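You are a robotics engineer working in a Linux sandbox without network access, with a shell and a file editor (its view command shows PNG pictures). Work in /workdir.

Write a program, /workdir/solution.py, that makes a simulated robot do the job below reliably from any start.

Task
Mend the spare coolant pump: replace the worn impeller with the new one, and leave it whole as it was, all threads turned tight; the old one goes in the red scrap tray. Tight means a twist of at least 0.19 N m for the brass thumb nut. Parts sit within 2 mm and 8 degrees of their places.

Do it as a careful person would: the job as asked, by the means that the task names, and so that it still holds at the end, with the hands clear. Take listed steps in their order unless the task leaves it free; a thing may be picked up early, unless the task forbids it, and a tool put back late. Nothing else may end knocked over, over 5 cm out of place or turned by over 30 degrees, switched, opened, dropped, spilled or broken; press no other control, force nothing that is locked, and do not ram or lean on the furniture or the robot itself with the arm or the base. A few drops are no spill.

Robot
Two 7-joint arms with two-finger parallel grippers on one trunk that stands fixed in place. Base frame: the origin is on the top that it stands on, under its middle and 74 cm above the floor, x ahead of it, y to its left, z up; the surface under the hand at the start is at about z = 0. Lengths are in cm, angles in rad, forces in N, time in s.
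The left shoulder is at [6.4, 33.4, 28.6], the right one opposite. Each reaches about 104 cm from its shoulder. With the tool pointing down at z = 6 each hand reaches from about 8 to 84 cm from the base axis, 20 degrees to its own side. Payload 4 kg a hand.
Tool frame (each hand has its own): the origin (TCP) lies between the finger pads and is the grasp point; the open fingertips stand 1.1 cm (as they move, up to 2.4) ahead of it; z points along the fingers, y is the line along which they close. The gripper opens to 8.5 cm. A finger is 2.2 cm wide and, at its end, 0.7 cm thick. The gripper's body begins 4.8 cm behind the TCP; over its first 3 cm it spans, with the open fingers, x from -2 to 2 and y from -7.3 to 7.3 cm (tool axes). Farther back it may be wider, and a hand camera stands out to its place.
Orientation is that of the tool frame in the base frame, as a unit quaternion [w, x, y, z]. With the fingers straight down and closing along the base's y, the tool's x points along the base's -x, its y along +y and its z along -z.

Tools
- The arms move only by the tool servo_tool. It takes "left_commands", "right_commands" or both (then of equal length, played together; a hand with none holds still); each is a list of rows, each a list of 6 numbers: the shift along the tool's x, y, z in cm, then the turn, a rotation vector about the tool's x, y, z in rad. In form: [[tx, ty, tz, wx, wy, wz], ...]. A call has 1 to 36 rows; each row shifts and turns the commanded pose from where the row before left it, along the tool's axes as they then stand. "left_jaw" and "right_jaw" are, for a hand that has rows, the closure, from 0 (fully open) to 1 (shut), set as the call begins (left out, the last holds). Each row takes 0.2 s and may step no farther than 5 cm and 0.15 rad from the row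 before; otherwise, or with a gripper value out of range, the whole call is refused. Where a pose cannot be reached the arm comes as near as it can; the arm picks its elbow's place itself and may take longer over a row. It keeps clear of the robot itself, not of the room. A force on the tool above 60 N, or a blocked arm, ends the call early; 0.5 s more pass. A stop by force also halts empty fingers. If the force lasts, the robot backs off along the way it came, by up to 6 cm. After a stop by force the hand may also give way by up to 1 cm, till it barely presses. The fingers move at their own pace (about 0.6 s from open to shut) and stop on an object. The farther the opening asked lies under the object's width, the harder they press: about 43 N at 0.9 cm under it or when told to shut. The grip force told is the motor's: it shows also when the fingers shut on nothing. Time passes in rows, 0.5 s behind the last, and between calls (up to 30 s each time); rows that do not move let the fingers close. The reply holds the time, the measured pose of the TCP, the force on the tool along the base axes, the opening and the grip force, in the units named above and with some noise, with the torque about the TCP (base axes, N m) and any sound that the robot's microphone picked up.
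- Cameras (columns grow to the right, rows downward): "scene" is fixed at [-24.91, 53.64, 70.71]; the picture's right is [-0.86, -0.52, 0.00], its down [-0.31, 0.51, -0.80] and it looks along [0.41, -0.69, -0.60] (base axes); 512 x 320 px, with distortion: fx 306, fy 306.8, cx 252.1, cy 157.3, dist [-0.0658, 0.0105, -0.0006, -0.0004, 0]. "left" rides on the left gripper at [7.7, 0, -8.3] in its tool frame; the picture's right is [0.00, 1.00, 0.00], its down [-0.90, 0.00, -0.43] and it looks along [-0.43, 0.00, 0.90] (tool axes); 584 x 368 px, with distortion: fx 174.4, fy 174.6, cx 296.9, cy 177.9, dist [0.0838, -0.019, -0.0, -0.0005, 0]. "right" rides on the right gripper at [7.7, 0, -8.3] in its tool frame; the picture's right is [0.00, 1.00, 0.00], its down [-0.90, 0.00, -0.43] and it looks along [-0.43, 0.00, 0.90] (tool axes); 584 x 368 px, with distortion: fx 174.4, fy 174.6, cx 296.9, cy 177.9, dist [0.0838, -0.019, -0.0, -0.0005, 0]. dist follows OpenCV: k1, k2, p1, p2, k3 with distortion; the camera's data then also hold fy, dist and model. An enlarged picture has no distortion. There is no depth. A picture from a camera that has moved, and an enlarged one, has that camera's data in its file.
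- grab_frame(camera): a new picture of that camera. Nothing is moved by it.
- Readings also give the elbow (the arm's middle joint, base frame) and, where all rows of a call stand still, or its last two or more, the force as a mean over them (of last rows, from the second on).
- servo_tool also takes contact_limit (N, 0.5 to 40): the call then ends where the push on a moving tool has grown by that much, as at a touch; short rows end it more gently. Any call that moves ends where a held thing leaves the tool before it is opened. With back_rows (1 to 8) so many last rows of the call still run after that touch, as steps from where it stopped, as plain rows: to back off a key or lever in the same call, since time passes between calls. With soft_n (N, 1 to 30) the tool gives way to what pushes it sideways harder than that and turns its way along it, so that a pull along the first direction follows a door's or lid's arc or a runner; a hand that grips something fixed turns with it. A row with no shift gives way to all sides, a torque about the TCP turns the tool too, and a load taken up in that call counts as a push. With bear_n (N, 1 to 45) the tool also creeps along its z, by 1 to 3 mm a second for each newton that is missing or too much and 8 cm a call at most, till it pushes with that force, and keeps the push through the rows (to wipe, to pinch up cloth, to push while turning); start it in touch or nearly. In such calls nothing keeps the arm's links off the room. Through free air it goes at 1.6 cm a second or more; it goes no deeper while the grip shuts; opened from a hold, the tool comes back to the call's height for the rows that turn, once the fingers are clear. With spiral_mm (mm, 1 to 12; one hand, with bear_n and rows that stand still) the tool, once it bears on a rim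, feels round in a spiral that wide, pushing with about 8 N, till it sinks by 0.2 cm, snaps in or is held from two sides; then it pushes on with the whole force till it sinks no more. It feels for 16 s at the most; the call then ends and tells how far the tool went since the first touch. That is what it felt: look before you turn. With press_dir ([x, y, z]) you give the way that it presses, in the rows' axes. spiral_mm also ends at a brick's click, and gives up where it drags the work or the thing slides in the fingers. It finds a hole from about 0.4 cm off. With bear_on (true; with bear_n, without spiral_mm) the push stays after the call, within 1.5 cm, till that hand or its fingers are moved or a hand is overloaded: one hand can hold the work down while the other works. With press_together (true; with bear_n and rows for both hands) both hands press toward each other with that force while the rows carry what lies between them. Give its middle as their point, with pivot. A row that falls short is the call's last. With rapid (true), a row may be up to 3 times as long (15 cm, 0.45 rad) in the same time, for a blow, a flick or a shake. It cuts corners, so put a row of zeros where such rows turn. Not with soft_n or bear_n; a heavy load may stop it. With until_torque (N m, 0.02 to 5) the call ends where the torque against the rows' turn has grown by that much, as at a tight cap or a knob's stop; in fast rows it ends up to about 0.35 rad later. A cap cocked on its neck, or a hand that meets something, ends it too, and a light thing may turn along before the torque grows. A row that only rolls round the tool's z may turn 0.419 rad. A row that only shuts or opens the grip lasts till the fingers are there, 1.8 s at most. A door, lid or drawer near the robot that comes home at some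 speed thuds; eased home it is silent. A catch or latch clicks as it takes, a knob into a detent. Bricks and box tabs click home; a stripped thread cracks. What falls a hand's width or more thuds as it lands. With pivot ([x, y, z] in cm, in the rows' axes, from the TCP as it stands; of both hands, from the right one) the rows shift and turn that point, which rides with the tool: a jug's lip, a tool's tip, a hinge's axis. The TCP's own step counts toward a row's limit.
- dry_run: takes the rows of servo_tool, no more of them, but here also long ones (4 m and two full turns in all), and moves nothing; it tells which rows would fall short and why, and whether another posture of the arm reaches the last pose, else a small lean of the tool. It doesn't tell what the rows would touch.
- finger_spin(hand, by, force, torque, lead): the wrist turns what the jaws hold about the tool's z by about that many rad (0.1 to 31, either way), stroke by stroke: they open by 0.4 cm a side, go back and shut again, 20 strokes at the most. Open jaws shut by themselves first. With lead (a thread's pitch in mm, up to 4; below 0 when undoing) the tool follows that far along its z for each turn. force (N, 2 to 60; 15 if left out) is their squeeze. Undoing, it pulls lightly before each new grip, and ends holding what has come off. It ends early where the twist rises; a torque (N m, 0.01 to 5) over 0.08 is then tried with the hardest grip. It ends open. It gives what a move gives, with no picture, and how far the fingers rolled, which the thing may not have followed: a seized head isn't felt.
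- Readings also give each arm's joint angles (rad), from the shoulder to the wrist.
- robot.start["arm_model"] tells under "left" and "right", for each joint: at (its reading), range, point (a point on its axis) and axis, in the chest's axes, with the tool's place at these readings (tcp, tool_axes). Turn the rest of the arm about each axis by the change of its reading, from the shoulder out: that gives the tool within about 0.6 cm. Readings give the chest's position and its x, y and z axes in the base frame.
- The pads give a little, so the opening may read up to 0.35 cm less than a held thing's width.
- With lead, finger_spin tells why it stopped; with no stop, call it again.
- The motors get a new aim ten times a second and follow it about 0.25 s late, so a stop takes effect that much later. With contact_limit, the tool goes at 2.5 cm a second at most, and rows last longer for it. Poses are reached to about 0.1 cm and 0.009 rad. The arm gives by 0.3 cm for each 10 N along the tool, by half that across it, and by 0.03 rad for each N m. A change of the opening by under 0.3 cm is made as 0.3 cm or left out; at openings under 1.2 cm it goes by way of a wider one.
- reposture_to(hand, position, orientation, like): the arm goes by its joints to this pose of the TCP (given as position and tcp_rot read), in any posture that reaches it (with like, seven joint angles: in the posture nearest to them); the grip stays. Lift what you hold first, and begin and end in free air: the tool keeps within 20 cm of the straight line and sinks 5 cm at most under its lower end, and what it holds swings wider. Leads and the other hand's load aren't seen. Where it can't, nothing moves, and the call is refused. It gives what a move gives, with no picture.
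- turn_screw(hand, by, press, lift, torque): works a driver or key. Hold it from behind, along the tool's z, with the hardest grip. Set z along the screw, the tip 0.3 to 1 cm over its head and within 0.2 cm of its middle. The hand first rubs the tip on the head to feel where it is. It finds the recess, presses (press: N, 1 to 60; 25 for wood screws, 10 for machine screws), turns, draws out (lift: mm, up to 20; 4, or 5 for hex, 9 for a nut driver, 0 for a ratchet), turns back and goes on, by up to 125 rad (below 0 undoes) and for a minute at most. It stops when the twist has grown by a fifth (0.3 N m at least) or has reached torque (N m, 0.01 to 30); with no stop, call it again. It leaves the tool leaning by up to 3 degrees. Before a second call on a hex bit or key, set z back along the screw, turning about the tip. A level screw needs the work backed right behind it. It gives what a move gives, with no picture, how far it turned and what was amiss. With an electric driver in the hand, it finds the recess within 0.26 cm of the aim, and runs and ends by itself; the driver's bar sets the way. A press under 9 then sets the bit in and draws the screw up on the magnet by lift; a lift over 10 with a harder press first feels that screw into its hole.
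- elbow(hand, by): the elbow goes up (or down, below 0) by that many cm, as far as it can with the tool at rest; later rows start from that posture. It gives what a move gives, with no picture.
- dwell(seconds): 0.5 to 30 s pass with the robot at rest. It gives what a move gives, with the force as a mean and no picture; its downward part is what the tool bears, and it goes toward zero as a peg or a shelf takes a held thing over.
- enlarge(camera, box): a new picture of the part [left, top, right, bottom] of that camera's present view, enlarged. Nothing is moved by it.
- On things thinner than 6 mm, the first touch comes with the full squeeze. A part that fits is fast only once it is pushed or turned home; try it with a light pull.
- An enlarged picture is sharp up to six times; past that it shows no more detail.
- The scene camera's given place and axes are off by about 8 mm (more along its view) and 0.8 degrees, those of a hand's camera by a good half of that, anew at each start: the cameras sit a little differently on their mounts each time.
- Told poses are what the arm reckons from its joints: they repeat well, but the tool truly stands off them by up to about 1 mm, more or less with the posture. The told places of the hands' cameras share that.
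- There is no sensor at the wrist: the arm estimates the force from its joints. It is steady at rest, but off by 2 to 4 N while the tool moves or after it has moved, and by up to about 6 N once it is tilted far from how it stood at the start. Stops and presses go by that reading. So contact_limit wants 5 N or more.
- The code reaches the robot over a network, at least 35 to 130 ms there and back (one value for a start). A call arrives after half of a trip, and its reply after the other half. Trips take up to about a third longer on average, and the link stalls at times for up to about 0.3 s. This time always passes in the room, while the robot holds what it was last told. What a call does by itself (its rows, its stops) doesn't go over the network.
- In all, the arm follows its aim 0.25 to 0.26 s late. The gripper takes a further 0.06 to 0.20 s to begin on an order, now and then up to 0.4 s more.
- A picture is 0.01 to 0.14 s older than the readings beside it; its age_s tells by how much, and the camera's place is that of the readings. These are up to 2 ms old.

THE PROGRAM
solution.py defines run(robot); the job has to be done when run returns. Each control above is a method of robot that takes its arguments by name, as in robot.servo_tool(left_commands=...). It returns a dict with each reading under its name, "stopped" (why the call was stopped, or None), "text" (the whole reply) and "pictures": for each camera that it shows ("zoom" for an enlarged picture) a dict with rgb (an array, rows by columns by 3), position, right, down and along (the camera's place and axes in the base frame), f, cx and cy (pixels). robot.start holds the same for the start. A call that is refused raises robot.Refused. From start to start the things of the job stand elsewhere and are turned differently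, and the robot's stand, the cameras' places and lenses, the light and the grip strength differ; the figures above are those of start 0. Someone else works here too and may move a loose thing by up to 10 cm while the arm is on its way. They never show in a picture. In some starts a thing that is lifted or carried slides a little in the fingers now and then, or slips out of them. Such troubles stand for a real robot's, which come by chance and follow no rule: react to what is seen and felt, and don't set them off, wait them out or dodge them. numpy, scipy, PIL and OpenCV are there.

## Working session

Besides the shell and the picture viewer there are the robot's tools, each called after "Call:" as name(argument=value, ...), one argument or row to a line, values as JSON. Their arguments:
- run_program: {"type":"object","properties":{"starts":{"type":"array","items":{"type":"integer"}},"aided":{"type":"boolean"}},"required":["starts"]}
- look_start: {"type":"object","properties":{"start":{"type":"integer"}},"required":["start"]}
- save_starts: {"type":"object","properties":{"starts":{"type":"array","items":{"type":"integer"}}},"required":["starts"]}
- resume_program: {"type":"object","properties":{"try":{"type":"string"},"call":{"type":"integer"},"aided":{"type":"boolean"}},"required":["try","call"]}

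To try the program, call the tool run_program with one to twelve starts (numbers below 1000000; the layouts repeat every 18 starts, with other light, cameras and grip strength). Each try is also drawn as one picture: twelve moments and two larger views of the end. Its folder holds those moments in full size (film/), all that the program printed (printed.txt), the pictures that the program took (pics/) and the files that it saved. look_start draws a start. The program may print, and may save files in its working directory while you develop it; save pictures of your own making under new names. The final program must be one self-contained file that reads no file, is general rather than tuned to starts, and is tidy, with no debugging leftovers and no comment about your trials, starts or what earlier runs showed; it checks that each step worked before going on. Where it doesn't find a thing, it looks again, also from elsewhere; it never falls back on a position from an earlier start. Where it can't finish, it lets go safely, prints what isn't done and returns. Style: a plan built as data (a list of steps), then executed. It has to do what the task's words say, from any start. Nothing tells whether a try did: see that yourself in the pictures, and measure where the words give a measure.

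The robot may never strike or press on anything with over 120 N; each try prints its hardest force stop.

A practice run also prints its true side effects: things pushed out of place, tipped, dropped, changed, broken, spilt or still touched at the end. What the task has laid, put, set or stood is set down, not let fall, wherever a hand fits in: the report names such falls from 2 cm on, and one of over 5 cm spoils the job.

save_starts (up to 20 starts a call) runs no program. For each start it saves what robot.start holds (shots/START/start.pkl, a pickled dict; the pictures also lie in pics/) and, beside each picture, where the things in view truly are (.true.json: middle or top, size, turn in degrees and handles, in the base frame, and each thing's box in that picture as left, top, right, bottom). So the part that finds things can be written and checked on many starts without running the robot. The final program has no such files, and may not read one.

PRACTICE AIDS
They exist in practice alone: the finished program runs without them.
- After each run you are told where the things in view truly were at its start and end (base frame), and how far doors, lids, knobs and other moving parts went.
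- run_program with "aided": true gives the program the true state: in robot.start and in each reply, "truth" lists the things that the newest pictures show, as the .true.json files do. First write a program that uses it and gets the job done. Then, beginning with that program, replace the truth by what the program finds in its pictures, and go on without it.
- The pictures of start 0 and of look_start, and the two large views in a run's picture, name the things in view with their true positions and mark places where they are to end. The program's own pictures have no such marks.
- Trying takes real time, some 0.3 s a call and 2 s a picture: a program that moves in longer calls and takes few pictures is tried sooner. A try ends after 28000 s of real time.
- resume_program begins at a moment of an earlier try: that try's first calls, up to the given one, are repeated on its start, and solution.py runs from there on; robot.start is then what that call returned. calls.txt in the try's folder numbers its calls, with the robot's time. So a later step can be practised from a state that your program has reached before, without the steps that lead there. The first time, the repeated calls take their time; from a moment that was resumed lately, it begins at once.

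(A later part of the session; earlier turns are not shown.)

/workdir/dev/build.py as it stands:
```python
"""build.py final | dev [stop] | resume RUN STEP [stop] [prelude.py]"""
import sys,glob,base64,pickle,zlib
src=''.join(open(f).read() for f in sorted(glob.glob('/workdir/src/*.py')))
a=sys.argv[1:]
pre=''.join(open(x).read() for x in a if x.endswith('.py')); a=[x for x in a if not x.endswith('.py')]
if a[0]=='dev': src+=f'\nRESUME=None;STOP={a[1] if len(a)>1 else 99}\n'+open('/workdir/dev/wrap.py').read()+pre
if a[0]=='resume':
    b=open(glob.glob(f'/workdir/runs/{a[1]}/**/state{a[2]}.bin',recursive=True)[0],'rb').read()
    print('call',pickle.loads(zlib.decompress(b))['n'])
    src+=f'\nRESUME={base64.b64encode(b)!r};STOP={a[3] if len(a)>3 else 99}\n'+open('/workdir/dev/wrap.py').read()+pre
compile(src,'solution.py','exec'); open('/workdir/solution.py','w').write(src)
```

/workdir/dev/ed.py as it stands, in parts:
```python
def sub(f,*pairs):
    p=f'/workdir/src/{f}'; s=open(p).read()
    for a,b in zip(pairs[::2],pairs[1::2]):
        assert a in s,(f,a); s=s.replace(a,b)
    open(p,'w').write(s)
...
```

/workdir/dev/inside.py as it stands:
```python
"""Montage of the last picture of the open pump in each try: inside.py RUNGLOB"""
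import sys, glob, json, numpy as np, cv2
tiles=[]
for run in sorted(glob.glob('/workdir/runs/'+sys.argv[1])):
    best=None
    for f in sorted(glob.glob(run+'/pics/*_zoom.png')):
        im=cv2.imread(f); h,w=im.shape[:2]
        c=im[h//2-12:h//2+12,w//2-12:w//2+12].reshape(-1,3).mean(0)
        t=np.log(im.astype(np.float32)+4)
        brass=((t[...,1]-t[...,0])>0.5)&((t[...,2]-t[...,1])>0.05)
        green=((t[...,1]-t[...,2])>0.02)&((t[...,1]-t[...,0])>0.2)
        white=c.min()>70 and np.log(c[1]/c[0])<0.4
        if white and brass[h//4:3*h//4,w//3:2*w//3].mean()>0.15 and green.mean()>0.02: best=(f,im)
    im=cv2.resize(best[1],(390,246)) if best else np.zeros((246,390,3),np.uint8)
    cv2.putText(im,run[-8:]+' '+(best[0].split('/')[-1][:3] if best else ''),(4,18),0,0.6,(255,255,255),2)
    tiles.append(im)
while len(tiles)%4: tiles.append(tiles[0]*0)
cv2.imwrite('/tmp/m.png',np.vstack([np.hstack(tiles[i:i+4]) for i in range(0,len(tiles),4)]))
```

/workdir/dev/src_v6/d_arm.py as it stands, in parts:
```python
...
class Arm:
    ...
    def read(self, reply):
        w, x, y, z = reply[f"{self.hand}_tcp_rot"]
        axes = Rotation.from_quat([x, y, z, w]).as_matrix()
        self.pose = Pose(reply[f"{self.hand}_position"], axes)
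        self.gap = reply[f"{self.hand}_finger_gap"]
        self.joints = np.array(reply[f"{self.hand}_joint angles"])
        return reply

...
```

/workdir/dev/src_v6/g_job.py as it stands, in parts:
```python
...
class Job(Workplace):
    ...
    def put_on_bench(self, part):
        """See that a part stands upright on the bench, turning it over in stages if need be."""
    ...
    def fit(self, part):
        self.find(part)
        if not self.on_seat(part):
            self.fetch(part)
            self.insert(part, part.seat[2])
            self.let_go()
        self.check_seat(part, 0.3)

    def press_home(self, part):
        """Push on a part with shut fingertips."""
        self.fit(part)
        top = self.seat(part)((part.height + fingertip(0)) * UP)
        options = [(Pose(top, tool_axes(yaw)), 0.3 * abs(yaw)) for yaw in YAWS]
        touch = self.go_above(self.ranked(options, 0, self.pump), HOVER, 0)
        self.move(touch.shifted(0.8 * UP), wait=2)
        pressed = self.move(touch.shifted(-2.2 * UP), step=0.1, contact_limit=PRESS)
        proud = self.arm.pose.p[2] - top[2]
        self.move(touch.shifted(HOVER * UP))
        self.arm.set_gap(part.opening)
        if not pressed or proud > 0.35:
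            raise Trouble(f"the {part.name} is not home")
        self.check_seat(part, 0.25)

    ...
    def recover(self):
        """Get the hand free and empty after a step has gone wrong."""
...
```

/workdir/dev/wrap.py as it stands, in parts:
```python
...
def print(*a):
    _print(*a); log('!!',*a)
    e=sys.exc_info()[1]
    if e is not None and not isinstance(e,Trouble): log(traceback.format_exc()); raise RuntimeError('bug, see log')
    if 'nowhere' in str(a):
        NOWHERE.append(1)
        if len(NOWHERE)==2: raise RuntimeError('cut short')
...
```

Call:
resume_program(
  try="057_start311",
  call=227,
  aided=true,
)

```text
start 311: the program ran to its end; ended at 473 s after 7 calls; force stops 0; side effects: none; picture: runs/058_start311/film.png
truly, at the start (base frame, cm): new impeller middle [18.1, -29.4, 1.3], turned -167.0 degrees; pump cover middle [11.2, -10.0, 12.7], turned -90.0 degrees; brass thumb nut middle [11.2, -4.2, 12.5], turned -90.0 degrees; brass thumb nut middle [11.2, -15.8, 12.5], turned -90.0 degrees; red scrap tray top [6.9, 17.8, 0.4], turned -95.0 degrees; leaflet middle [42.7, -35.4, 13.3], turned -72.0 degrees
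truly, at the end (base frame, cm): new impeller middle [11.2, -10.0, 10.6], turned 180.0 degrees; pump cover middle [27.0, -2.9, 1.8], turned -90.0 degrees; white shaft cap middle [11.2, -10.0, 12.7], turned -90.0 degrees; brass thumb nut middle [16.6, 4.5, 0.8], turned 12.0 degrees; brass thumb nut middle [19.6, -21.1, 0.8], turned -49.0 degrees; worn impeller middle [7.0, 17.9, 1.7], turned -150.0 degrees; red scrap tray top [6.9, 17.8, 0.4], turned -95.0 degrees; red scrap tray middle [6.9, 17.8, 1.5], turned -95.0 degrees; leaflet middle [42.7, -35.4, 13.3], turned -72.0 degrees
['clock: 458.1', 'left_position: [11.15, -10.03, 15.81]', 'left_ft_force: [0.9, 1.5, 2.9]', 'left_ft_torque: [-0.09, 0.11, 0.0]', "left joints allow a turn about the tool's z of: [5.585, -2.269]", 'head pan, tilt: [0.297, 1.201]', "stopped in row 22 (left hand): the force on the tool changed by as much as was asked; the commanded pose now lies on the row's line, as far along as the tool got"] []
['clock: 459.3', 'left_position: [11.14, -9.98, 16.55]', 'left_ft_force: [0.1, -0.3, 1.4]', 'left_mean force: [0.09, -0.1, 1.51]', 'left_ft_torque: [0.1, -0.11, -0.11]', "left joints allow a turn about the tool's z of: [5.585, -2.269]", 'head pan, tilt: [0.297, 1.201]'] []
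['clock: 464.4', 'left_position: [11.14, -10.03, 15.82]', 'left_ft_force: [-0.4, 0.6, 3.3]', 'left_ft_torque: [0.01, -0.23, 0.01]', "left joints allow a turn about the tool's z of: [5.585, -2.269]", 'head pan, tilt: [0.297, 1.201]', "stopped in row 23 (left hand): the force on the tool changed by as much as was asked; the commanded pose now lies on the row's line, as far along as the tool got"] []
['clock: 465.7', 'left_position: [11.12, -9.99, 16.62]', 'left_ft_force: [-0.4, 0.1, 2.7]', 'left_mean force: [-0.56, 0.06, 2.7]', 'left_ft_torque: [-0.06, -0.17, -0.12]', "left joints allow a turn about the tool's z of: [5.585, -2.269]", 'head pan, tilt: [0.297, 1.201]'] []
[[11.2, -10.0, 12.7]]
['clock: 471.8', 'left_position: [11.21, -10.05, 15.81]', 'left_ft_force: [0.6, 0.9, 4.6]', 'left_ft_torque: [-0.15, 0.02, 0.01]', "left joints allow a turn about the tool's z of: [5.585, -2.269]", 'head pan, tilt: [0.297, 1.201]', "stopped in row 26 (left hand): the force on the tool changed by as much as was asked; the commanded pose now lies on the row's line, as far along as the tool got"] [[11.2, -10.0, 12.7]]
['clock: 473.0', 'left_position: [11.22, -9.99, 16.62]', 'left_ft_force: [0.0, 1.3, 2.4]', 'left_mean force: [0.12, 1.24, 2.47]', 'left_ft_torque: [-0.25, -0.04, -0.2]', "left joints allow a turn about the tool's z of: [5.585, -2.269]", 'head pan, tilt: [0.297, 1.201]'] [[11.2, -10.0, 12.7]]
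[[11.2, -10.0, 12.7]]
```

```bash
cd /workdir; cp dev/final_v6.py solution.py
```

```text
(no output)
```

```bash
cd /workdir; cat > solution.py <<'E'
def show(r):
    print([l[:120] for l in r['text'].split('\n') if not l.startswith(('right','chest','left_joint','left joints','head','left_elbow','left_finger_force'))], [(t['name'][:9],t.get('centre'),t.get('tilt')) for t in r.get('truth') or [] if 'cap' in t['name'] or 'new' in t['name']])
def run(robot):
    show(robot.start)
    show(robot.servo_tool(left_commands=[[0]*6],left_jaw=1-2.9/8.5))
    show(robot.servo_tool(left_commands=[[0,0,-1.33,0,0,0]]*3))
    show(robot.grab_frame(camera='left'))
E
```

```text
(no output)
```

Call:
resume_program(
  try="057_start311",
  call=217,
  aided=true,
)

```text
start 311: the program ran to its end; ended at 447 s after 3 calls; force stops 0; side effects: none; picture: runs/059_start311/film.png
truly, at the start (base frame, cm): new impeller middle [18.1, -29.4, 1.3], turned -167.0 degrees; pump cover middle [11.2, -10.0, 12.7], turned -90.0 degrees; brass thumb nut middle [11.2, -4.2, 12.5], turned -90.0 degrees; brass thumb nut middle [11.2, -15.8, 12.5], turned -90.0 degrees; red scrap tray top [6.9, 17.8, 0.4], turned -95.0 degrees; leaflet middle [42.7, -35.4, 13.3], turned -72.0 degrees
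truly, at the end (base frame, cm): new impeller middle [11.2, -10.0, 10.6], turned 180.0 degrees; pump cover middle [27.0, -2.9, 1.8], turned -90.0 degrees; white shaft cap middle [11.2, -10.0, 12.7], turned -90.0 degrees; brass thumb nut middle [16.6, 4.5, 0.8], turned 12.0 degrees; brass thumb nut middle [19.6, -21.1, 0.8], turned -49.0 degrees; worn impeller middle [7.0, 17.9, 1.7], turned -150.0 degrees; red scrap tray top [6.9, 17.8, 0.4], turned -95.0 degrees; red scrap tray middle [6.9, 17.8, 1.5], turned -95.0 degrees; leaflet middle [42.7, -35.4, 13.3], turned -72.0 degrees
['clock: 445.0', 'left_position: [11.17, -10.06, 14.67]', 'left_tcp_rot: [0.002, 1.0, 0.003, 0.0]', 'left_ft_force: [0.3, 0.9, 3.2]', 'left_ft_torque: [-0.11, 0.05, 0.02]', 'left_finger_gap: 1.57', 'stopped in row 10 (left hand): the force on the tool changed by as much as was asked; the commanded pose now lies on the'] [('new impel', [11.2, -10.0, 10.6], 0)]
['clock: 446.0', 'left_position: [11.17, -10.05, 14.65]', 'left_tcp_rot: [0.002, 1.0, 0.003, 0.0]', 'left_ft_force: [0.4, 0.6, 2.0]', 'left_mean force: [0.57, 0.73, 2.27]', 'left_ft_torque: [-0.13, 0.06, 0.01]', 'left_finger_gap: 2.93', 'heard: snap'] [('new impel', [11.2, -10.0, 10.6], 0)]
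['clock: 447.3', 'left_position: [11.14, -9.99, 18.64]', 'left_tcp_rot: [0.002, 1.0, 0.002, 0.0]', 'left_ft_force: [-1.0, 2.0, 2.9]', 'left_ft_torque: [-0.21, -0.13, -0.16]', 'left_finger_gap: 2.93'] [('new impel', [11.2, -10.0, 10.6], 0)]
['taken'] [('new impel', [11.2, -10.0, 10.6], 0), ('white sha', [11.2, -10.0, 12.7], 0)]
```

```bash
cd /workdir; cp dev/final_v6.py solution.py; f=$(grep -l "14.69.*snap" runs/036*/log.txt runs/039*/log.txt); echo $f; grep -B4 -A14 "14.69.*snap" $f | grep -v enlarge | sed 's/  */ /g' | cut -c1-170; grep -h snap runs/*/log.txt | awk '{print ($0 ~ /g 0.0/) ? "press" : "other"}' | sort | uniq -c
```

```text
runs/039_start122/log.txt
 locate cap_edges [13.76 5.02 14.35] y89.8 t0.1 sup 0.95 d [-0.06 0.04 -0.01]
 held True [-0.09 -0.01 2.67] y-89.9 t0.3 true []
 #224 t457.2 servo r 1 [13.83 5.02 15.73] y-0.1 t0.2 F [-0.1 2.5 -0.2] g 1.56 49 e68 
 #225 t459.9 servo r 10 [13.83 5.08 14.7 ] y0.5 t0.2 F [1.1 1.7 0.7] g 1.56 49 e67 ['stopped in row 10 (right hand): the force on the tool changed by as much as was asked
 #226 t461.1 servo r 1 [13.83 5.08 14.69] y0.5 t0.2 F [ 1. 1.8 -0.3] g 2.93 0 e67 ['heard: snap']
 #227 t462.3 servo r 3 [13.83 5. 18.68] y0.3 t0.1 F [-1.1 1.5 -0.8] g 2.93 0 e68 
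 locate edges [13.76 5.07 11.99] y89.5 t0.0 sup 0.96 d [-0.05 -0.01 0.09]
 inspect cap [13.76 5.07 11.9 ] y89.5 t0.0 true []
== step 11 press the shaft cap home at call 229 t 463.4 cpu 34
 locate edges [13.76 5.06 11.98] y89.5 t0.0 sup 0.96 d [-0.05 -0.01 0.08]
 inspect cap [13.76 5.06 11.9 ] y89.5 t0.0 true []
 #233 t466.3 servo r 1 [13.78 5.08 19.68] y-0.1 t0.2 F [-0.2 2.4 -0.3] g 0.0 36 e69 
 #234 t467.5 servo r 3 [13.8 5.04 16.44] y-0.1 t0.3 F [ 0.7 0.5 -1.1] g 0.0 36 e68 
 #235 t472.2 servo r 30 [13.85 5.17 15.83] y-0.1 t0.3 F [0.1 0.1 0.7] g 0.0 40 e68 ['stopped in row 20 (right hand): the force on the tool changed by as much as was asked
 #236 t473.1 servo r 2 [13.77 5.02 19.69] y-0.1 t0.3 F [0.5 1.7 1.2] g 0.0 36 e68 
 #237 t474.3 servo r 1 [13.77 5.02 19.67] y-0.1 t0.3 F [0.5 1.7 1.1] g 2.88 0 e69 
      2 other
     72 press
```

```bash
cd /workdir; cat > solution.py <<'E'
def show(r):
    print(r['left_position'][2], r.get('left_mean force') or r['left_ft_force'], r['left_finger_gap'], [l[:60] for l in r['text'].split('\n') if l.startswith(('heard','stopped'))])
def run(robot):
    show(robot.servo_tool(left_commands=[[0]*6],left_jaw=1-2.9/8.5))
    show(robot.servo_tool(left_commands=[[0]*6]*6,left_jaw=1))
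    for k in range(8):
        show(robot.servo_tool(left_commands=[[0,0,-0.08*(k+1),0,0,0]]+[[0]*6]*4))
E
```

```text
(no output)
```

Call:
resume_program(
  try="057_start311",
  call=217,
  aided=true,
)

```text
start 311: the program ran to its end; ended at 463 s after 10 calls; force stops 0; side effects: pump keeper is still touched; picture: runs/060_start311/film.png
truly, at the start (base frame, cm): new impeller middle [18.1, -29.4, 1.3], turned -167.0 degrees; pump cover middle [11.2, -10.0, 12.7], turned -90.0 degrees; brass thumb nut middle [11.2, -4.2, 12.5], turned -90.0 degrees; brass thumb nut middle [11.2, -15.8, 12.5], turned -90.0 degrees; red scrap tray top [6.9, 17.8, 0.4], turned -95.0 degrees; leaflet middle [42.7, -35.4, 13.3], turned -72.0 degrees
truly, at the end (base frame, cm): new impeller middle [11.2, -10.0, 10.6], turned 180.0 degrees; pump cover middle [27.0, -2.9, 1.8], turned -90.0 degrees; white shaft cap middle [11.2, -10.0, 15.6], turned -90.0 degrees; brass thumb nut middle [16.6, 4.5, 0.8], turned 12.0 degrees; brass thumb nut middle [19.6, -21.1, 0.8], turned -49.0 degrees; worn impeller middle [7.0, 17.9, 1.7], turned -150.0 degrees; red scrap tray top [6.9, 17.8, 0.4], turned -95.0 degrees; red scrap tray middle [6.9, 17.8, 1.5], turned -95.0 degrees; leaflet middle [42.7, -35.4, 13.3], turned -72.0 degrees
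14.65 [0.57, 0.73, 2.27] 2.93 ['heard: snap']
14.66 [0.54, 0.78, 2.25] 1.57 []
14.66 [0.64, 0.13, 1.86] 1.57 []
14.66 [0.71, -0.61, -3.98] 1.57 []
14.67 [0.78, -2.0, -11.28] 1.57 []
15.44 [0.21, 0.55, 1.43] 1.57 ['heard: pop']
15.83 [0.17, 1.37, 1.34] 1.57 []
16.33 [-1.74, 1.23, 2.68] 1.57 []
16.85 [-0.85, 1.1, 2.08] 1.57 []
17.52 [-1.19, 1.72, 2.65] 1.57 []
```

```bash
cd /workdir; cp dev/final_v6.py solution.py; for f in runs/036*/log.txt runs/039*/log.txt; do awk '/== step .* press the/{s=2} /== step .* put on the cover/{s=0} s&&/locate/{l=$0} END{print l}' $f; done | sed 's/.* d //; s/[][]//g' | awk '{printf "%s ", $3}'; echo; grep -h -A6 "== step .* pull off" runs/039_start122/log.txt | sed 's/  */ /g' | cut -c1-150; grep -h "cap" runs/036*/log.txt | grep -c . 
```

```text
0.02 0.04 0.05 0.04 0.03 0.05 0.05 0.02 0.02 0.04 0.02 0.05 0.06 0.02 0.08 0.03 0.06 0.04 0.05 0.04 0.02 0.03 0.05 0.06 
== step 7 pull off the shaft cap at call 136 t 320.9 cpu 14
 #138 t324.4 servo r 10 [13.88 5. 18.66] y0.5 t0.2 F [0.6 0.4 1.3] g 2.97 0 e68 
 #139 t326.8 servo r 9 [13.84 5.05 14.61] y-0.0 t0.3 F [1.9 0.3 0.3] g 2.97 0 e67 
 #140 t327.9 servo r 1 [13.84 5.07 14.61] y-0.0 t0.3 F [1.7 0.8 0.4] g 1.56 49 e67 
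 #141 t329.9 servo r 7 [13.85 5.04 17.11] y-0.1 t0.3 F [1.2 0.4 0.1] g 1.56 49 e68 ['heard: pop']
 #143 enlarge pic22
 locate cap_edges [13.77 5.04 14.39] y89.8 t0.2 sup 0.96 d [-0.05 0. 0.01]
132
```

```bash
cd /workdir; python3 - <<'E'
exec(open('dev/ed.py').read())
sub('g_job.py','''        """Push on a part with shut fingertips."""
        self.fit(part)
''','''        """Push on a part with shut fingertips; one that will not go home is put on anew."""
        if self.failures == 3:
            self.put_on_bench(part)
        self.fit(part)
''','proud > 0.35','proud > 0.2')
E
python3 dev/inside.py '057*'
```

```text
(no output)
```

View /tmp/m.png

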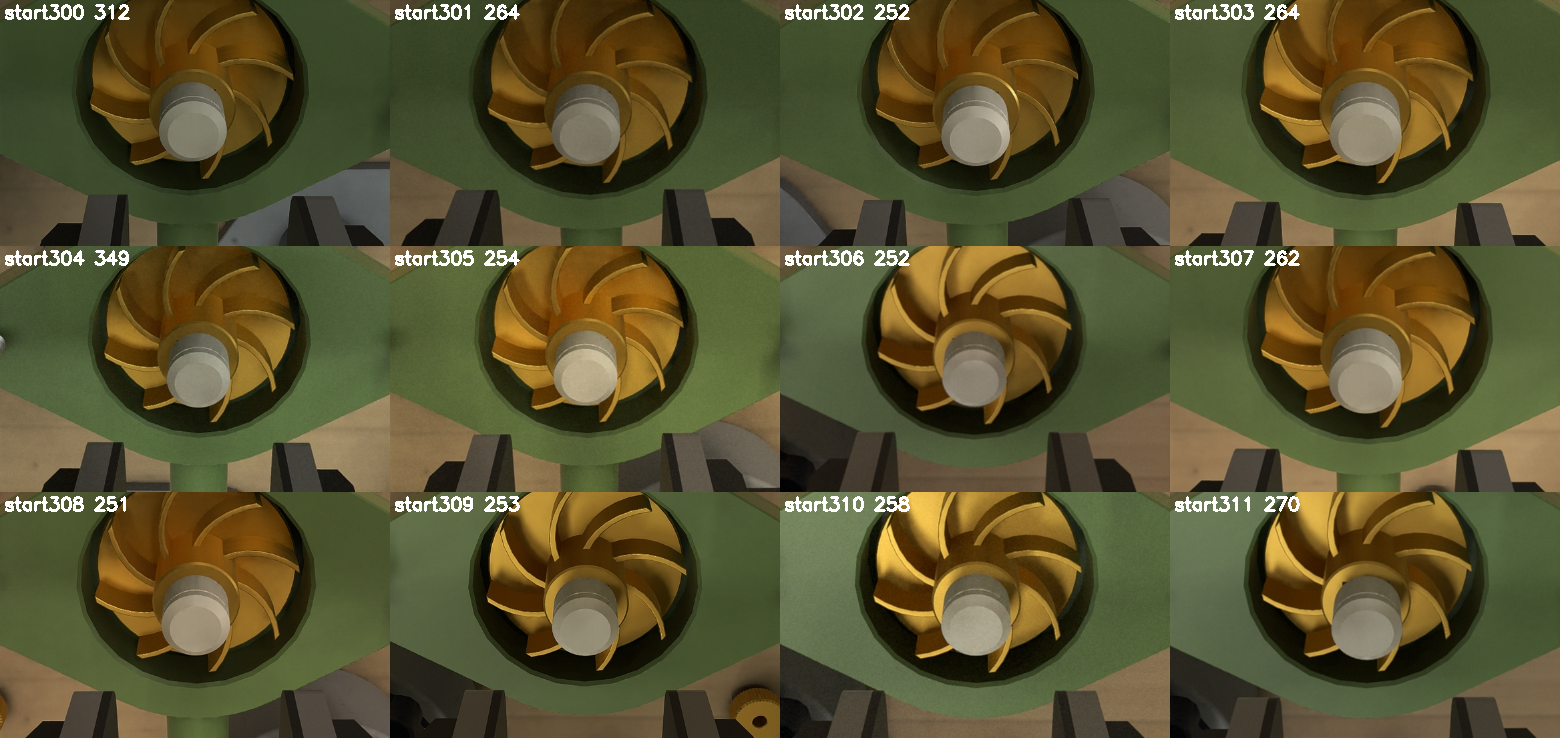

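```bash
cd /workdir; cat > /tmp/p8.py <<'E'

def prelude(job):
    job.failures=3; job.recover(); job.press_home(job.parts['cap'])
E
python3 dev/build.py resume 039_start122 11 11 /tmp/p8.py
```

```text
call 229
```

Call:
resume_program(
  try="039_start122",
  call=229,
  aided=true,
)

```text
start 122: the program ran to its end; ended at 568 s after 68 calls; force stops 0; side effects: none; picture: runs/061_start122/film.png
truly, at the start (base frame, cm): new impeller middle [18.2, 22.9, 1.3], turned 50.0 degrees; pump cover middle [13.8, 5.0, 12.7], turned 90.0 degrees; brass thumb nut middle [13.8, -0.8, 12.5], turned 90.0 degrees; brass thumb nut middle [13.8, 10.8, 12.5], turned 90.0 degrees; red scrap tray top [20.3, -15.5, 0.4], turned 93.0 degrees; red scrap tray middle [20.3, -15.5, 1.5], turned 93.0 degrees
truly, at the end (base frame, cm): new impeller middle [13.8, 5.0, 10.6], turned 91.0 degrees; pump cover middle [1.6, 16.5, 1.8], turned 90.0 degrees; white shaft cap middle [13.8, 5.0, 12.6], turned -79.0 degrees; brass thumb nut middle [25.6, -0.1, 0.8], turned 35.0 degrees; brass thumb nut middle [22.6, 16.5, 0.8], turned 44.0 degrees; worn impeller middle [20.8, -15.2, 1.7], turned 90.0 degrees; red scrap tray top [20.3, -15.5, 0.4], turned 93.0 degrees; red scrap tray middle [20.3, -15.5, 1.5], turned 93.0 degrees; leaflet middle [-20.6, 25.6, 13.3], turned 102.0 degrees
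done
```

```bash
cd /workdir; grep -h "heard\|!!" runs/061*/log.txt | sed 's/  */ /g' | cut -c1-130; python3 dev/build.py final; python3 dev/lint.py; awk 'length>100' solution.py | wc -l; rm -rf dev/src_v7; cp -r src dev/src_v7; cp solution.py dev/final_v7.py
```

```text
 #236 t474.6 servo r 7 [13.79 5.08 17.14] y30.0 t0.3 F [ 2.4 2.2 -0.3] g 1.56 49 e68 q-0.2,0.1 ['heard: pop']
 #293 t564.5 servo r 30 [13.79 5.11 15.71] y-15.1 t0.2 F [1.3 1.2 1.9] g 0.0 39 e68 q0.1,-0.1 ['heard: snap', 'stopped in row 21 (
!! done
unused []
strainer_edges {'eye'}
pump_outline {'eye'}
tray_edges {'eye'}
undefined {'trouble'}
0
```

Call:
run_program(
  starts=[312,313,314,315,316,317,318,319,320,321,322,323],
)

```text
start 312: the program ran to its end; ended at 874 s after 461 calls; force stops 0; side effects: none; picture: runs/062_start312/film.png
truly, at the start (base frame, cm): new impeller middle [19.4, 39.4, 1.3], turned -81.0 degrees; pump cover middle [8.8, 10.0, 12.7], turned 90.0 degrees; brass thumb nut middle [8.8, 4.2, 12.5], turned 90.0 degrees; brass thumb nut middle [8.8, 15.8, 12.5], turned 90.0 degrees; red scrap tray top [6.4, -15.1, 0.4], turned 101.0 degrees
truly, at the end (base frame, cm): new impeller middle [8.8, 10.0, 10.6], turned 0.0 degrees; pump cover middle [8.8, 10.1, 12.7], turned 90.0 degrees; brass thumb nut middle [8.8, 4.2, 12.4], turned 12.0 degrees; brass thumb nut middle [8.8, 15.8, 12.4], turned -2.0 degrees; worn impeller middle [6.7, -14.6, 1.7], turned 151.0 degrees; red scrap tray top [6.4, -15.1, 0.4], turned 101.0 degrees; red scrap tray middle [6.4, -15.1, 1.5], turned 101.0 degrees
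screw the near nut tight: the near nut slipped out of the fingers
The pump is mended.

start 313: the program ran to its end; ended at 786 s after 362 calls; force stops 0; side effects: none; picture: runs/062_start313/film.png
truly, at the start (base frame, cm): new impeller middle [16.5, -4.8, 1.3], turned -36.0 degrees; pump cover middle [8.8, 10.0, 12.7], turned 90.0 degrees; brass thumb nut middle [8.8, 4.2, 12.5], turned 90.0 degrees; brass thumb nut middle [8.8, 15.8, 12.5], turned 90.0 degrees; red scrap tray top [1.0, -16.2, 0.4], turned 59.0 degrees
truly, at the end (base frame, cm): pump cover middle [8.8, 10.0, 12.7], turned 90.0 degrees; brass thumb nut middle [8.8, 4.2, 12.4], turned 12.0 degrees; brass thumb nut middle [8.8, 15.8, 12.4], turned -1.0 degrees; worn impeller middle [0.6, -16.0, 1.7], turned -120.0 degrees; red scrap tray top [1.0, -16.2, 0.4], turned 59.0 degrees; red scrap tray middle [1.0, -16.2, 1.5], turned 59.0 degrees
The pump is mended.

start 314: the program ran to its end; ended at 746 s after 354 calls; force stops 0; side effects: none; picture: runs/062_start314/film.png
truly, at the start (base frame, cm): new impeller middle [20.1, -30.5, 1.3], turned 54.0 degrees; pump cover middle [11.2, -10.0, 12.7], turned -90.0 degrees; brass thumb nut middle [11.2, -4.2, 12.5], turned -90.0 degrees; brass thumb nut middle [11.2, -15.8, 12.5], turned -90.0 degrees; red scrap tray top [7.5, 16.4, 0.4], turned -74.0 degrees; leaflet middle [50.1, -21.3, 13.3], turned -88.0 degrees
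truly, at the end (base frame, cm): new impeller middle [11.2, -10.0, 10.6], turned 0.0 degrees; pump cover middle [11.2, -10.0, 12.7], turned -90.0 degrees; white shaft cap middle [11.2, -10.0, 12.6], turned -90.0 degrees; brass thumb nut middle [11.2, -4.2, 12.4], turned 10.0 degrees; brass thumb nut middle [11.2, -15.8, 12.4], turned -13.0 degrees; worn impeller middle [8.1, 16.3, 1.7], turned -150.0 degrees; red scrap tray top [7.5, 16.4, 0.4], turned -74.0 degrees; red scrap tray middle [7.5, 16.4, 1.5], turned -74.0 degrees
The pump is mended.

start 315: the program ran to its end; ended at 829 s after 380 calls; force stops 0; side effects: none; picture: runs/062_start315/film.png
truly, at the start (base frame, cm): new impeller middle [7.5, -23.2, 1.3], turned 144.0 degrees; pump cover middle [11.2, -10.0, 12.7], turned -90.0 degrees; brass thumb nut middle [11.2, -4.2, 12.5], turned -90.0 degrees; brass thumb nut middle [11.2, -15.8, 12.5], turned -90.0 degrees; red scrap tray top [17.6, 15.3, 0.4], turned -111.0 degrees; leaflet middle [30.8, -41.3, 13.3], turned -99.0 degrees
truly, at the end (base frame, cm): new impeller middle [11.2, -10.0, 10.6], turned -90.0 degrees; pump cover middle [11.2, -10.0, 12.7], turned -90.0 degrees; brass thumb nut middle [11.2, -4.2, 12.4], turned -19.0 degrees; brass thumb nut middle [11.2, -15.8, 12.4], turned -21.0 degrees; worn impeller middle [18.1, 15.7, 1.7], turned -114.0 degrees; red scrap tray top [17.6, 15.3, 0.4], turned -111.0 degrees; red scrap tray middle [17.6, 15.3, 1.5], turned -111.0 degrees
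The pump is mended.

start 316: the program ran to its end; ended at 873 s after 452 calls; force stops 0; side effects: none; picture: runs/062_start316/film.png
truly, at the start (base frame, cm): new impeller middle [17.7, 32.1, 1.3], turned 112.0 degrees; pump cover middle [13.8, 15.0, 12.7], turned 90.0 degrees; brass thumb nut middle [13.8, 9.2, 12.5], turned 90.0 degrees; brass thumb nut middle [13.8, 20.8, 12.5], turned 90.0 degrees; red scrap tray top [4.3, -16.3, 0.4], turned 78.0 degrees
truly, at the end (base frame, cm): new impeller middle [13.8, 15.0, 10.6], turned 90.0 degrees; pump cover middle [13.8, 15.1, 12.7], turned 90.0 degrees; brass thumb nut middle [13.8, 9.2, 12.4], turned 44.0 degrees; brass thumb nut middle [13.8, 20.8, 12.4], turned 58.0 degrees; worn impeller middle [4.4, -16.0, 1.7], turned 150.0 degrees; red scrap tray top [4.3, -16.3, 0.4], turned 78.0 degrees; red scrap tray middle [4.3, -16.3, 1.5], turned 78.0 degrees
fit the new impeller: the new impeller has shifted in the fingers
The pump is mended.

start 317: the program ran to its end; ended at 759 s after 350 calls; force stops 0; side effects: none; picture: runs/062_start317/film.png
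truly, at the start (base frame, cm): new impeller middle [20.8, 19.9, 1.3], turned -108.0 degrees; pump cover middle [13.8, 5.0, 12.7], turned 90.0 degrees; brass thumb nut middle [13.8, -0.8, 12.5], turned 90.0 degrees; brass thumb nut middle [13.8, 10.8, 12.5], turned 90.0 degrees; red scrap tray top [11.4, -13.2, 0.4], turned 92.0 degrees
truly, at the end (base frame, cm): new impeller middle [13.8, 5.0, 10.6], turned -90.0 degrees; pump cover middle [13.8, 5.0, 12.7], turned 90.0 degrees; brass thumb nut middle [13.8, -0.8, 12.4], turned 9.0 degrees; brass thumb nut middle [13.8, 10.8, 12.4], turned -1.0 degrees; worn impeller middle [11.7, -12.9, 1.7], turned 150.0 degrees; red scrap tray top [11.4, -13.2, 0.4], turned 92.0 degrees; red scrap tray middle [11.4, -13.2, 1.5], turned 92.0 degrees
The pump is mended.

start 318: the program ran to its end; ended at 987 s after 459 calls; force stops 0; side effects: none; picture: runs/062_start318/film.png
truly, at the start (base frame, cm): new impeller middle [23.4, 55.1, 1.3], turned 110.0 degrees; pump cover middle [13.8, 20.0, 12.7], turned 90.0 degrees; brass thumb nut middle [13.8, 14.2, 12.5], turned 90.0 degrees; brass thumb nut middle [13.8, 25.8, 12.5], turned 90.0 degrees; red scrap tray top [18.7, -5.3, 0.4], turned 61.0 degrees; red scrap tray middle [18.7, -5.3, 1.5], turned 61.0 degrees
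truly, at the end (base frame, cm): new impeller middle [13.8, 20.0, 10.6], turned 90.0 degrees; pump cover middle [13.8, 20.1, 12.7], turned 90.0 degrees; brass thumb nut middle [13.8, 14.2, 12.4], turned 46.0 degrees; brass thumb nut middle [13.8, 25.8, 12.4], turned 135.0 degrees; worn impeller middle [18.6, -5.3, 1.7], turned 90.0 degrees; red scrap tray top [18.7, -5.3, 0.4], turned 61.0 degrees; red scrap tray middle [18.7, -5.3, 1.5], turned 61.0 degrees
The pump is mended.

start 319: the program ran to its end; ended at 777 s after 369 calls; force stops 0; side effects: none; picture: runs/062_start319/film.png
truly, at the start (base frame, cm): new impeller middle [22.9, 29.9, 1.3], turned 145.0 degrees; pump cover middle [13.8, 15.0, 12.7], turned 90.0 degrees; brass thumb nut middle [13.8, 9.2, 12.5], turned 90.0 degrees; brass thumb nut middle [13.8, 20.8, 12.5], turned 90.0 degrees; red scrap tray top [13.7, -11.6, 0.4], turned 88.0 degrees; red scrap tray middle [13.7, -11.6, 1.5], turned 88.0 degrees
truly, at the end (base frame, cm): new impeller middle [13.8, 15.0, 10.6], turned -180.0 degrees; pump cover middle [13.8, 15.0, 12.7], turned 90.0 degrees; brass thumb nut middle [13.8, 9.2, 12.4], turned -68.0 degrees; brass thumb nut middle [13.8, 20.8, 12.4], turned 43.0 degrees; worn impeller middle [14.0, -11.4, 1.7], turned 90.0 degrees; red scrap tray top [13.7, -11.6, 0.4], turned 88.0 degrees; red scrap tray middle [13.7, -11.6, 1.5], turned 88.0 degrees
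The pump is mended.

start 320: the program ran to its end; ended at 797 s after 367 calls; force stops 0; side effects: none; picture: runs/062_start320/film.png
truly, at the start (base frame, cm): new impeller middle [18.2, 22.9, 1.3], turned 50.0 degrees; pump cover middle [13.8, 5.0, 12.7], turned 90.0 degrees; brass thumb nut middle [13.8, -0.8, 12.5], turned 90.0 degrees; brass thumb nut middle [13.8, 10.8, 12.5], turned 90.0 degrees; red scrap tray top [20.3, -15.5, 0.4], turned 93.0 degrees
truly, at the end (base frame, cm): new impeller middle [13.8, 5.0, 10.6], turned 90.0 degrees; pump cover middle [13.8, 5.0, 12.7], turned 90.0 degrees; brass thumb nut middle [13.8, -0.8, 12.4], turned -32.0 degrees; brass thumb nut middle [13.8, 10.8, 12.4], turned 5.0 degrees; worn impeller middle [20.5, -15.9, 1.7], turned 90.0 degrees; red scrap tray top [20.3, -15.5, 0.4], turned 93.0 degrees; red scrap tray middle [20.3, -15.5, 1.5], turned 93.0 degrees
The pump is mended.

start 321: the program ran to its end; ended at 880 s after 409 calls; force stops 0; side effects: none; picture: runs/062_start321/film.png
truly, at the start (base frame, cm): new impeller middle [22.6, 28.1, 1.3], turned 41.0 degrees; pump cover middle [13.8, 15.0, 12.7], turned 90.0 degrees; brass thumb nut middle [13.8, 9.2, 12.5], turned 90.0 degrees; brass thumb nut middle [13.8, 20.8, 12.5], turned 90.0 degrees; red scrap tray top [17.1, -10.3, 0.4], turned 112.0 degrees; red scrap tray middle [17.1, -10.3, 1.5], turned 112.0 degrees
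truly, at the end (base frame, cm): new impeller middle [13.8, 15.0, 10.6], turned 90.0 degrees; pump cover middle [13.8, 15.1, 12.7], turned 90.0 degrees; brass thumb nut middle [13.8, 9.2, 12.4], turned -71.0 degrees; brass thumb nut middle [13.8, 20.8, 12.4], turned 58.0 degrees; worn impeller middle [16.5, -9.8, 1.7], turned 90.0 degrees; red scrap tray top [17.1, -10.3, 0.4], turned 112.0 degrees; red scrap tray middle [17.1, -10.3, 1.5], turned 112.0 degrees
unscrew the near nut: the near nut slipped out of the fingers
screw the near nut tight: the near nut slipped out of the fingers
The pump is mended.

start 322: the program ran to its end; ended at 843 s after 419 calls; force stops 0; side effects: none; picture: runs/062_start322/film.png
truly, at the start (base frame, cm): new impeller middle [23.4, 35.9, 1.3], turned 172.0 degrees; pump cover middle [13.8, 15.0, 12.7], turned 90.0 degrees; brass thumb nut middle [13.8, 9.2, 12.5], turned 90.0 degrees; brass thumb nut middle [13.8, 20.8, 12.5], turned 90.0 degrees; red scrap tray top [18.5, -9.6, 0.4], turned 62.0 degrees
truly, at the end (base frame, cm): new impeller middle [13.8, 15.0, 10.6], turned -90.0 degrees; pump cover middle [13.8, 15.0, 12.7], turned 90.0 degrees; brass thumb nut middle [13.8, 9.2, 12.4], turned 44.0 degrees; brass thumb nut middle [13.8, 20.8, 12.4], turned 56.0 degrees; worn impeller middle [18.8, -9.5, 1.7], turned 90.0 degrees; red scrap tray top [18.5, -9.6, 0.4], turned 62.0 degrees; red scrap tray middle [18.5, -9.6, 1.5], turned 62.0 degrees
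put on the cover: the cover slipped out of the fingers
The pump is mended.

start 323: the program ran to its end; ended at 780 s after 353 calls; force stops 0; side effects: none; picture: runs/062_start323/film.png
truly, at the start (base frame, cm): new impeller middle [17.5, 19.6, 1.3], turned 158.0 degrees; pump cover middle [13.8, 5.0, 12.7], turned 90.0 degrees; brass thumb nut middle [13.8, -0.8, 12.5], turned 90.0 degrees; brass thumb nut middle [13.8, 10.8, 12.5], turned 90.0 degrees; red scrap tray top [17.8, -18.5, 0.4], turned 72.0 degrees
truly, at the end (base frame, cm): new impeller middle [13.8, 5.0, 10.6], turned 180.0 degrees; pump cover middle [13.8, 5.0, 12.7], turned 90.0 degrees; brass thumb nut middle [13.8, -0.8, 12.4], turned 7.0 degrees; brass thumb nut middle [13.8, 10.8, 12.4], turned 3.0 degrees; worn impeller middle [18.3, -18.4, 1.7], turned 120.0 degrees; red scrap tray top [17.8, -18.5, 0.4], turned 72.0 degrees; red scrap tray middle [17.8, -18.5, 1.5], turned 72.0 degrees
The pump is mended.
```

```bash
cd /workdir; cmp solution.py dev/final_v7.py && echo same
```

```text
same
```

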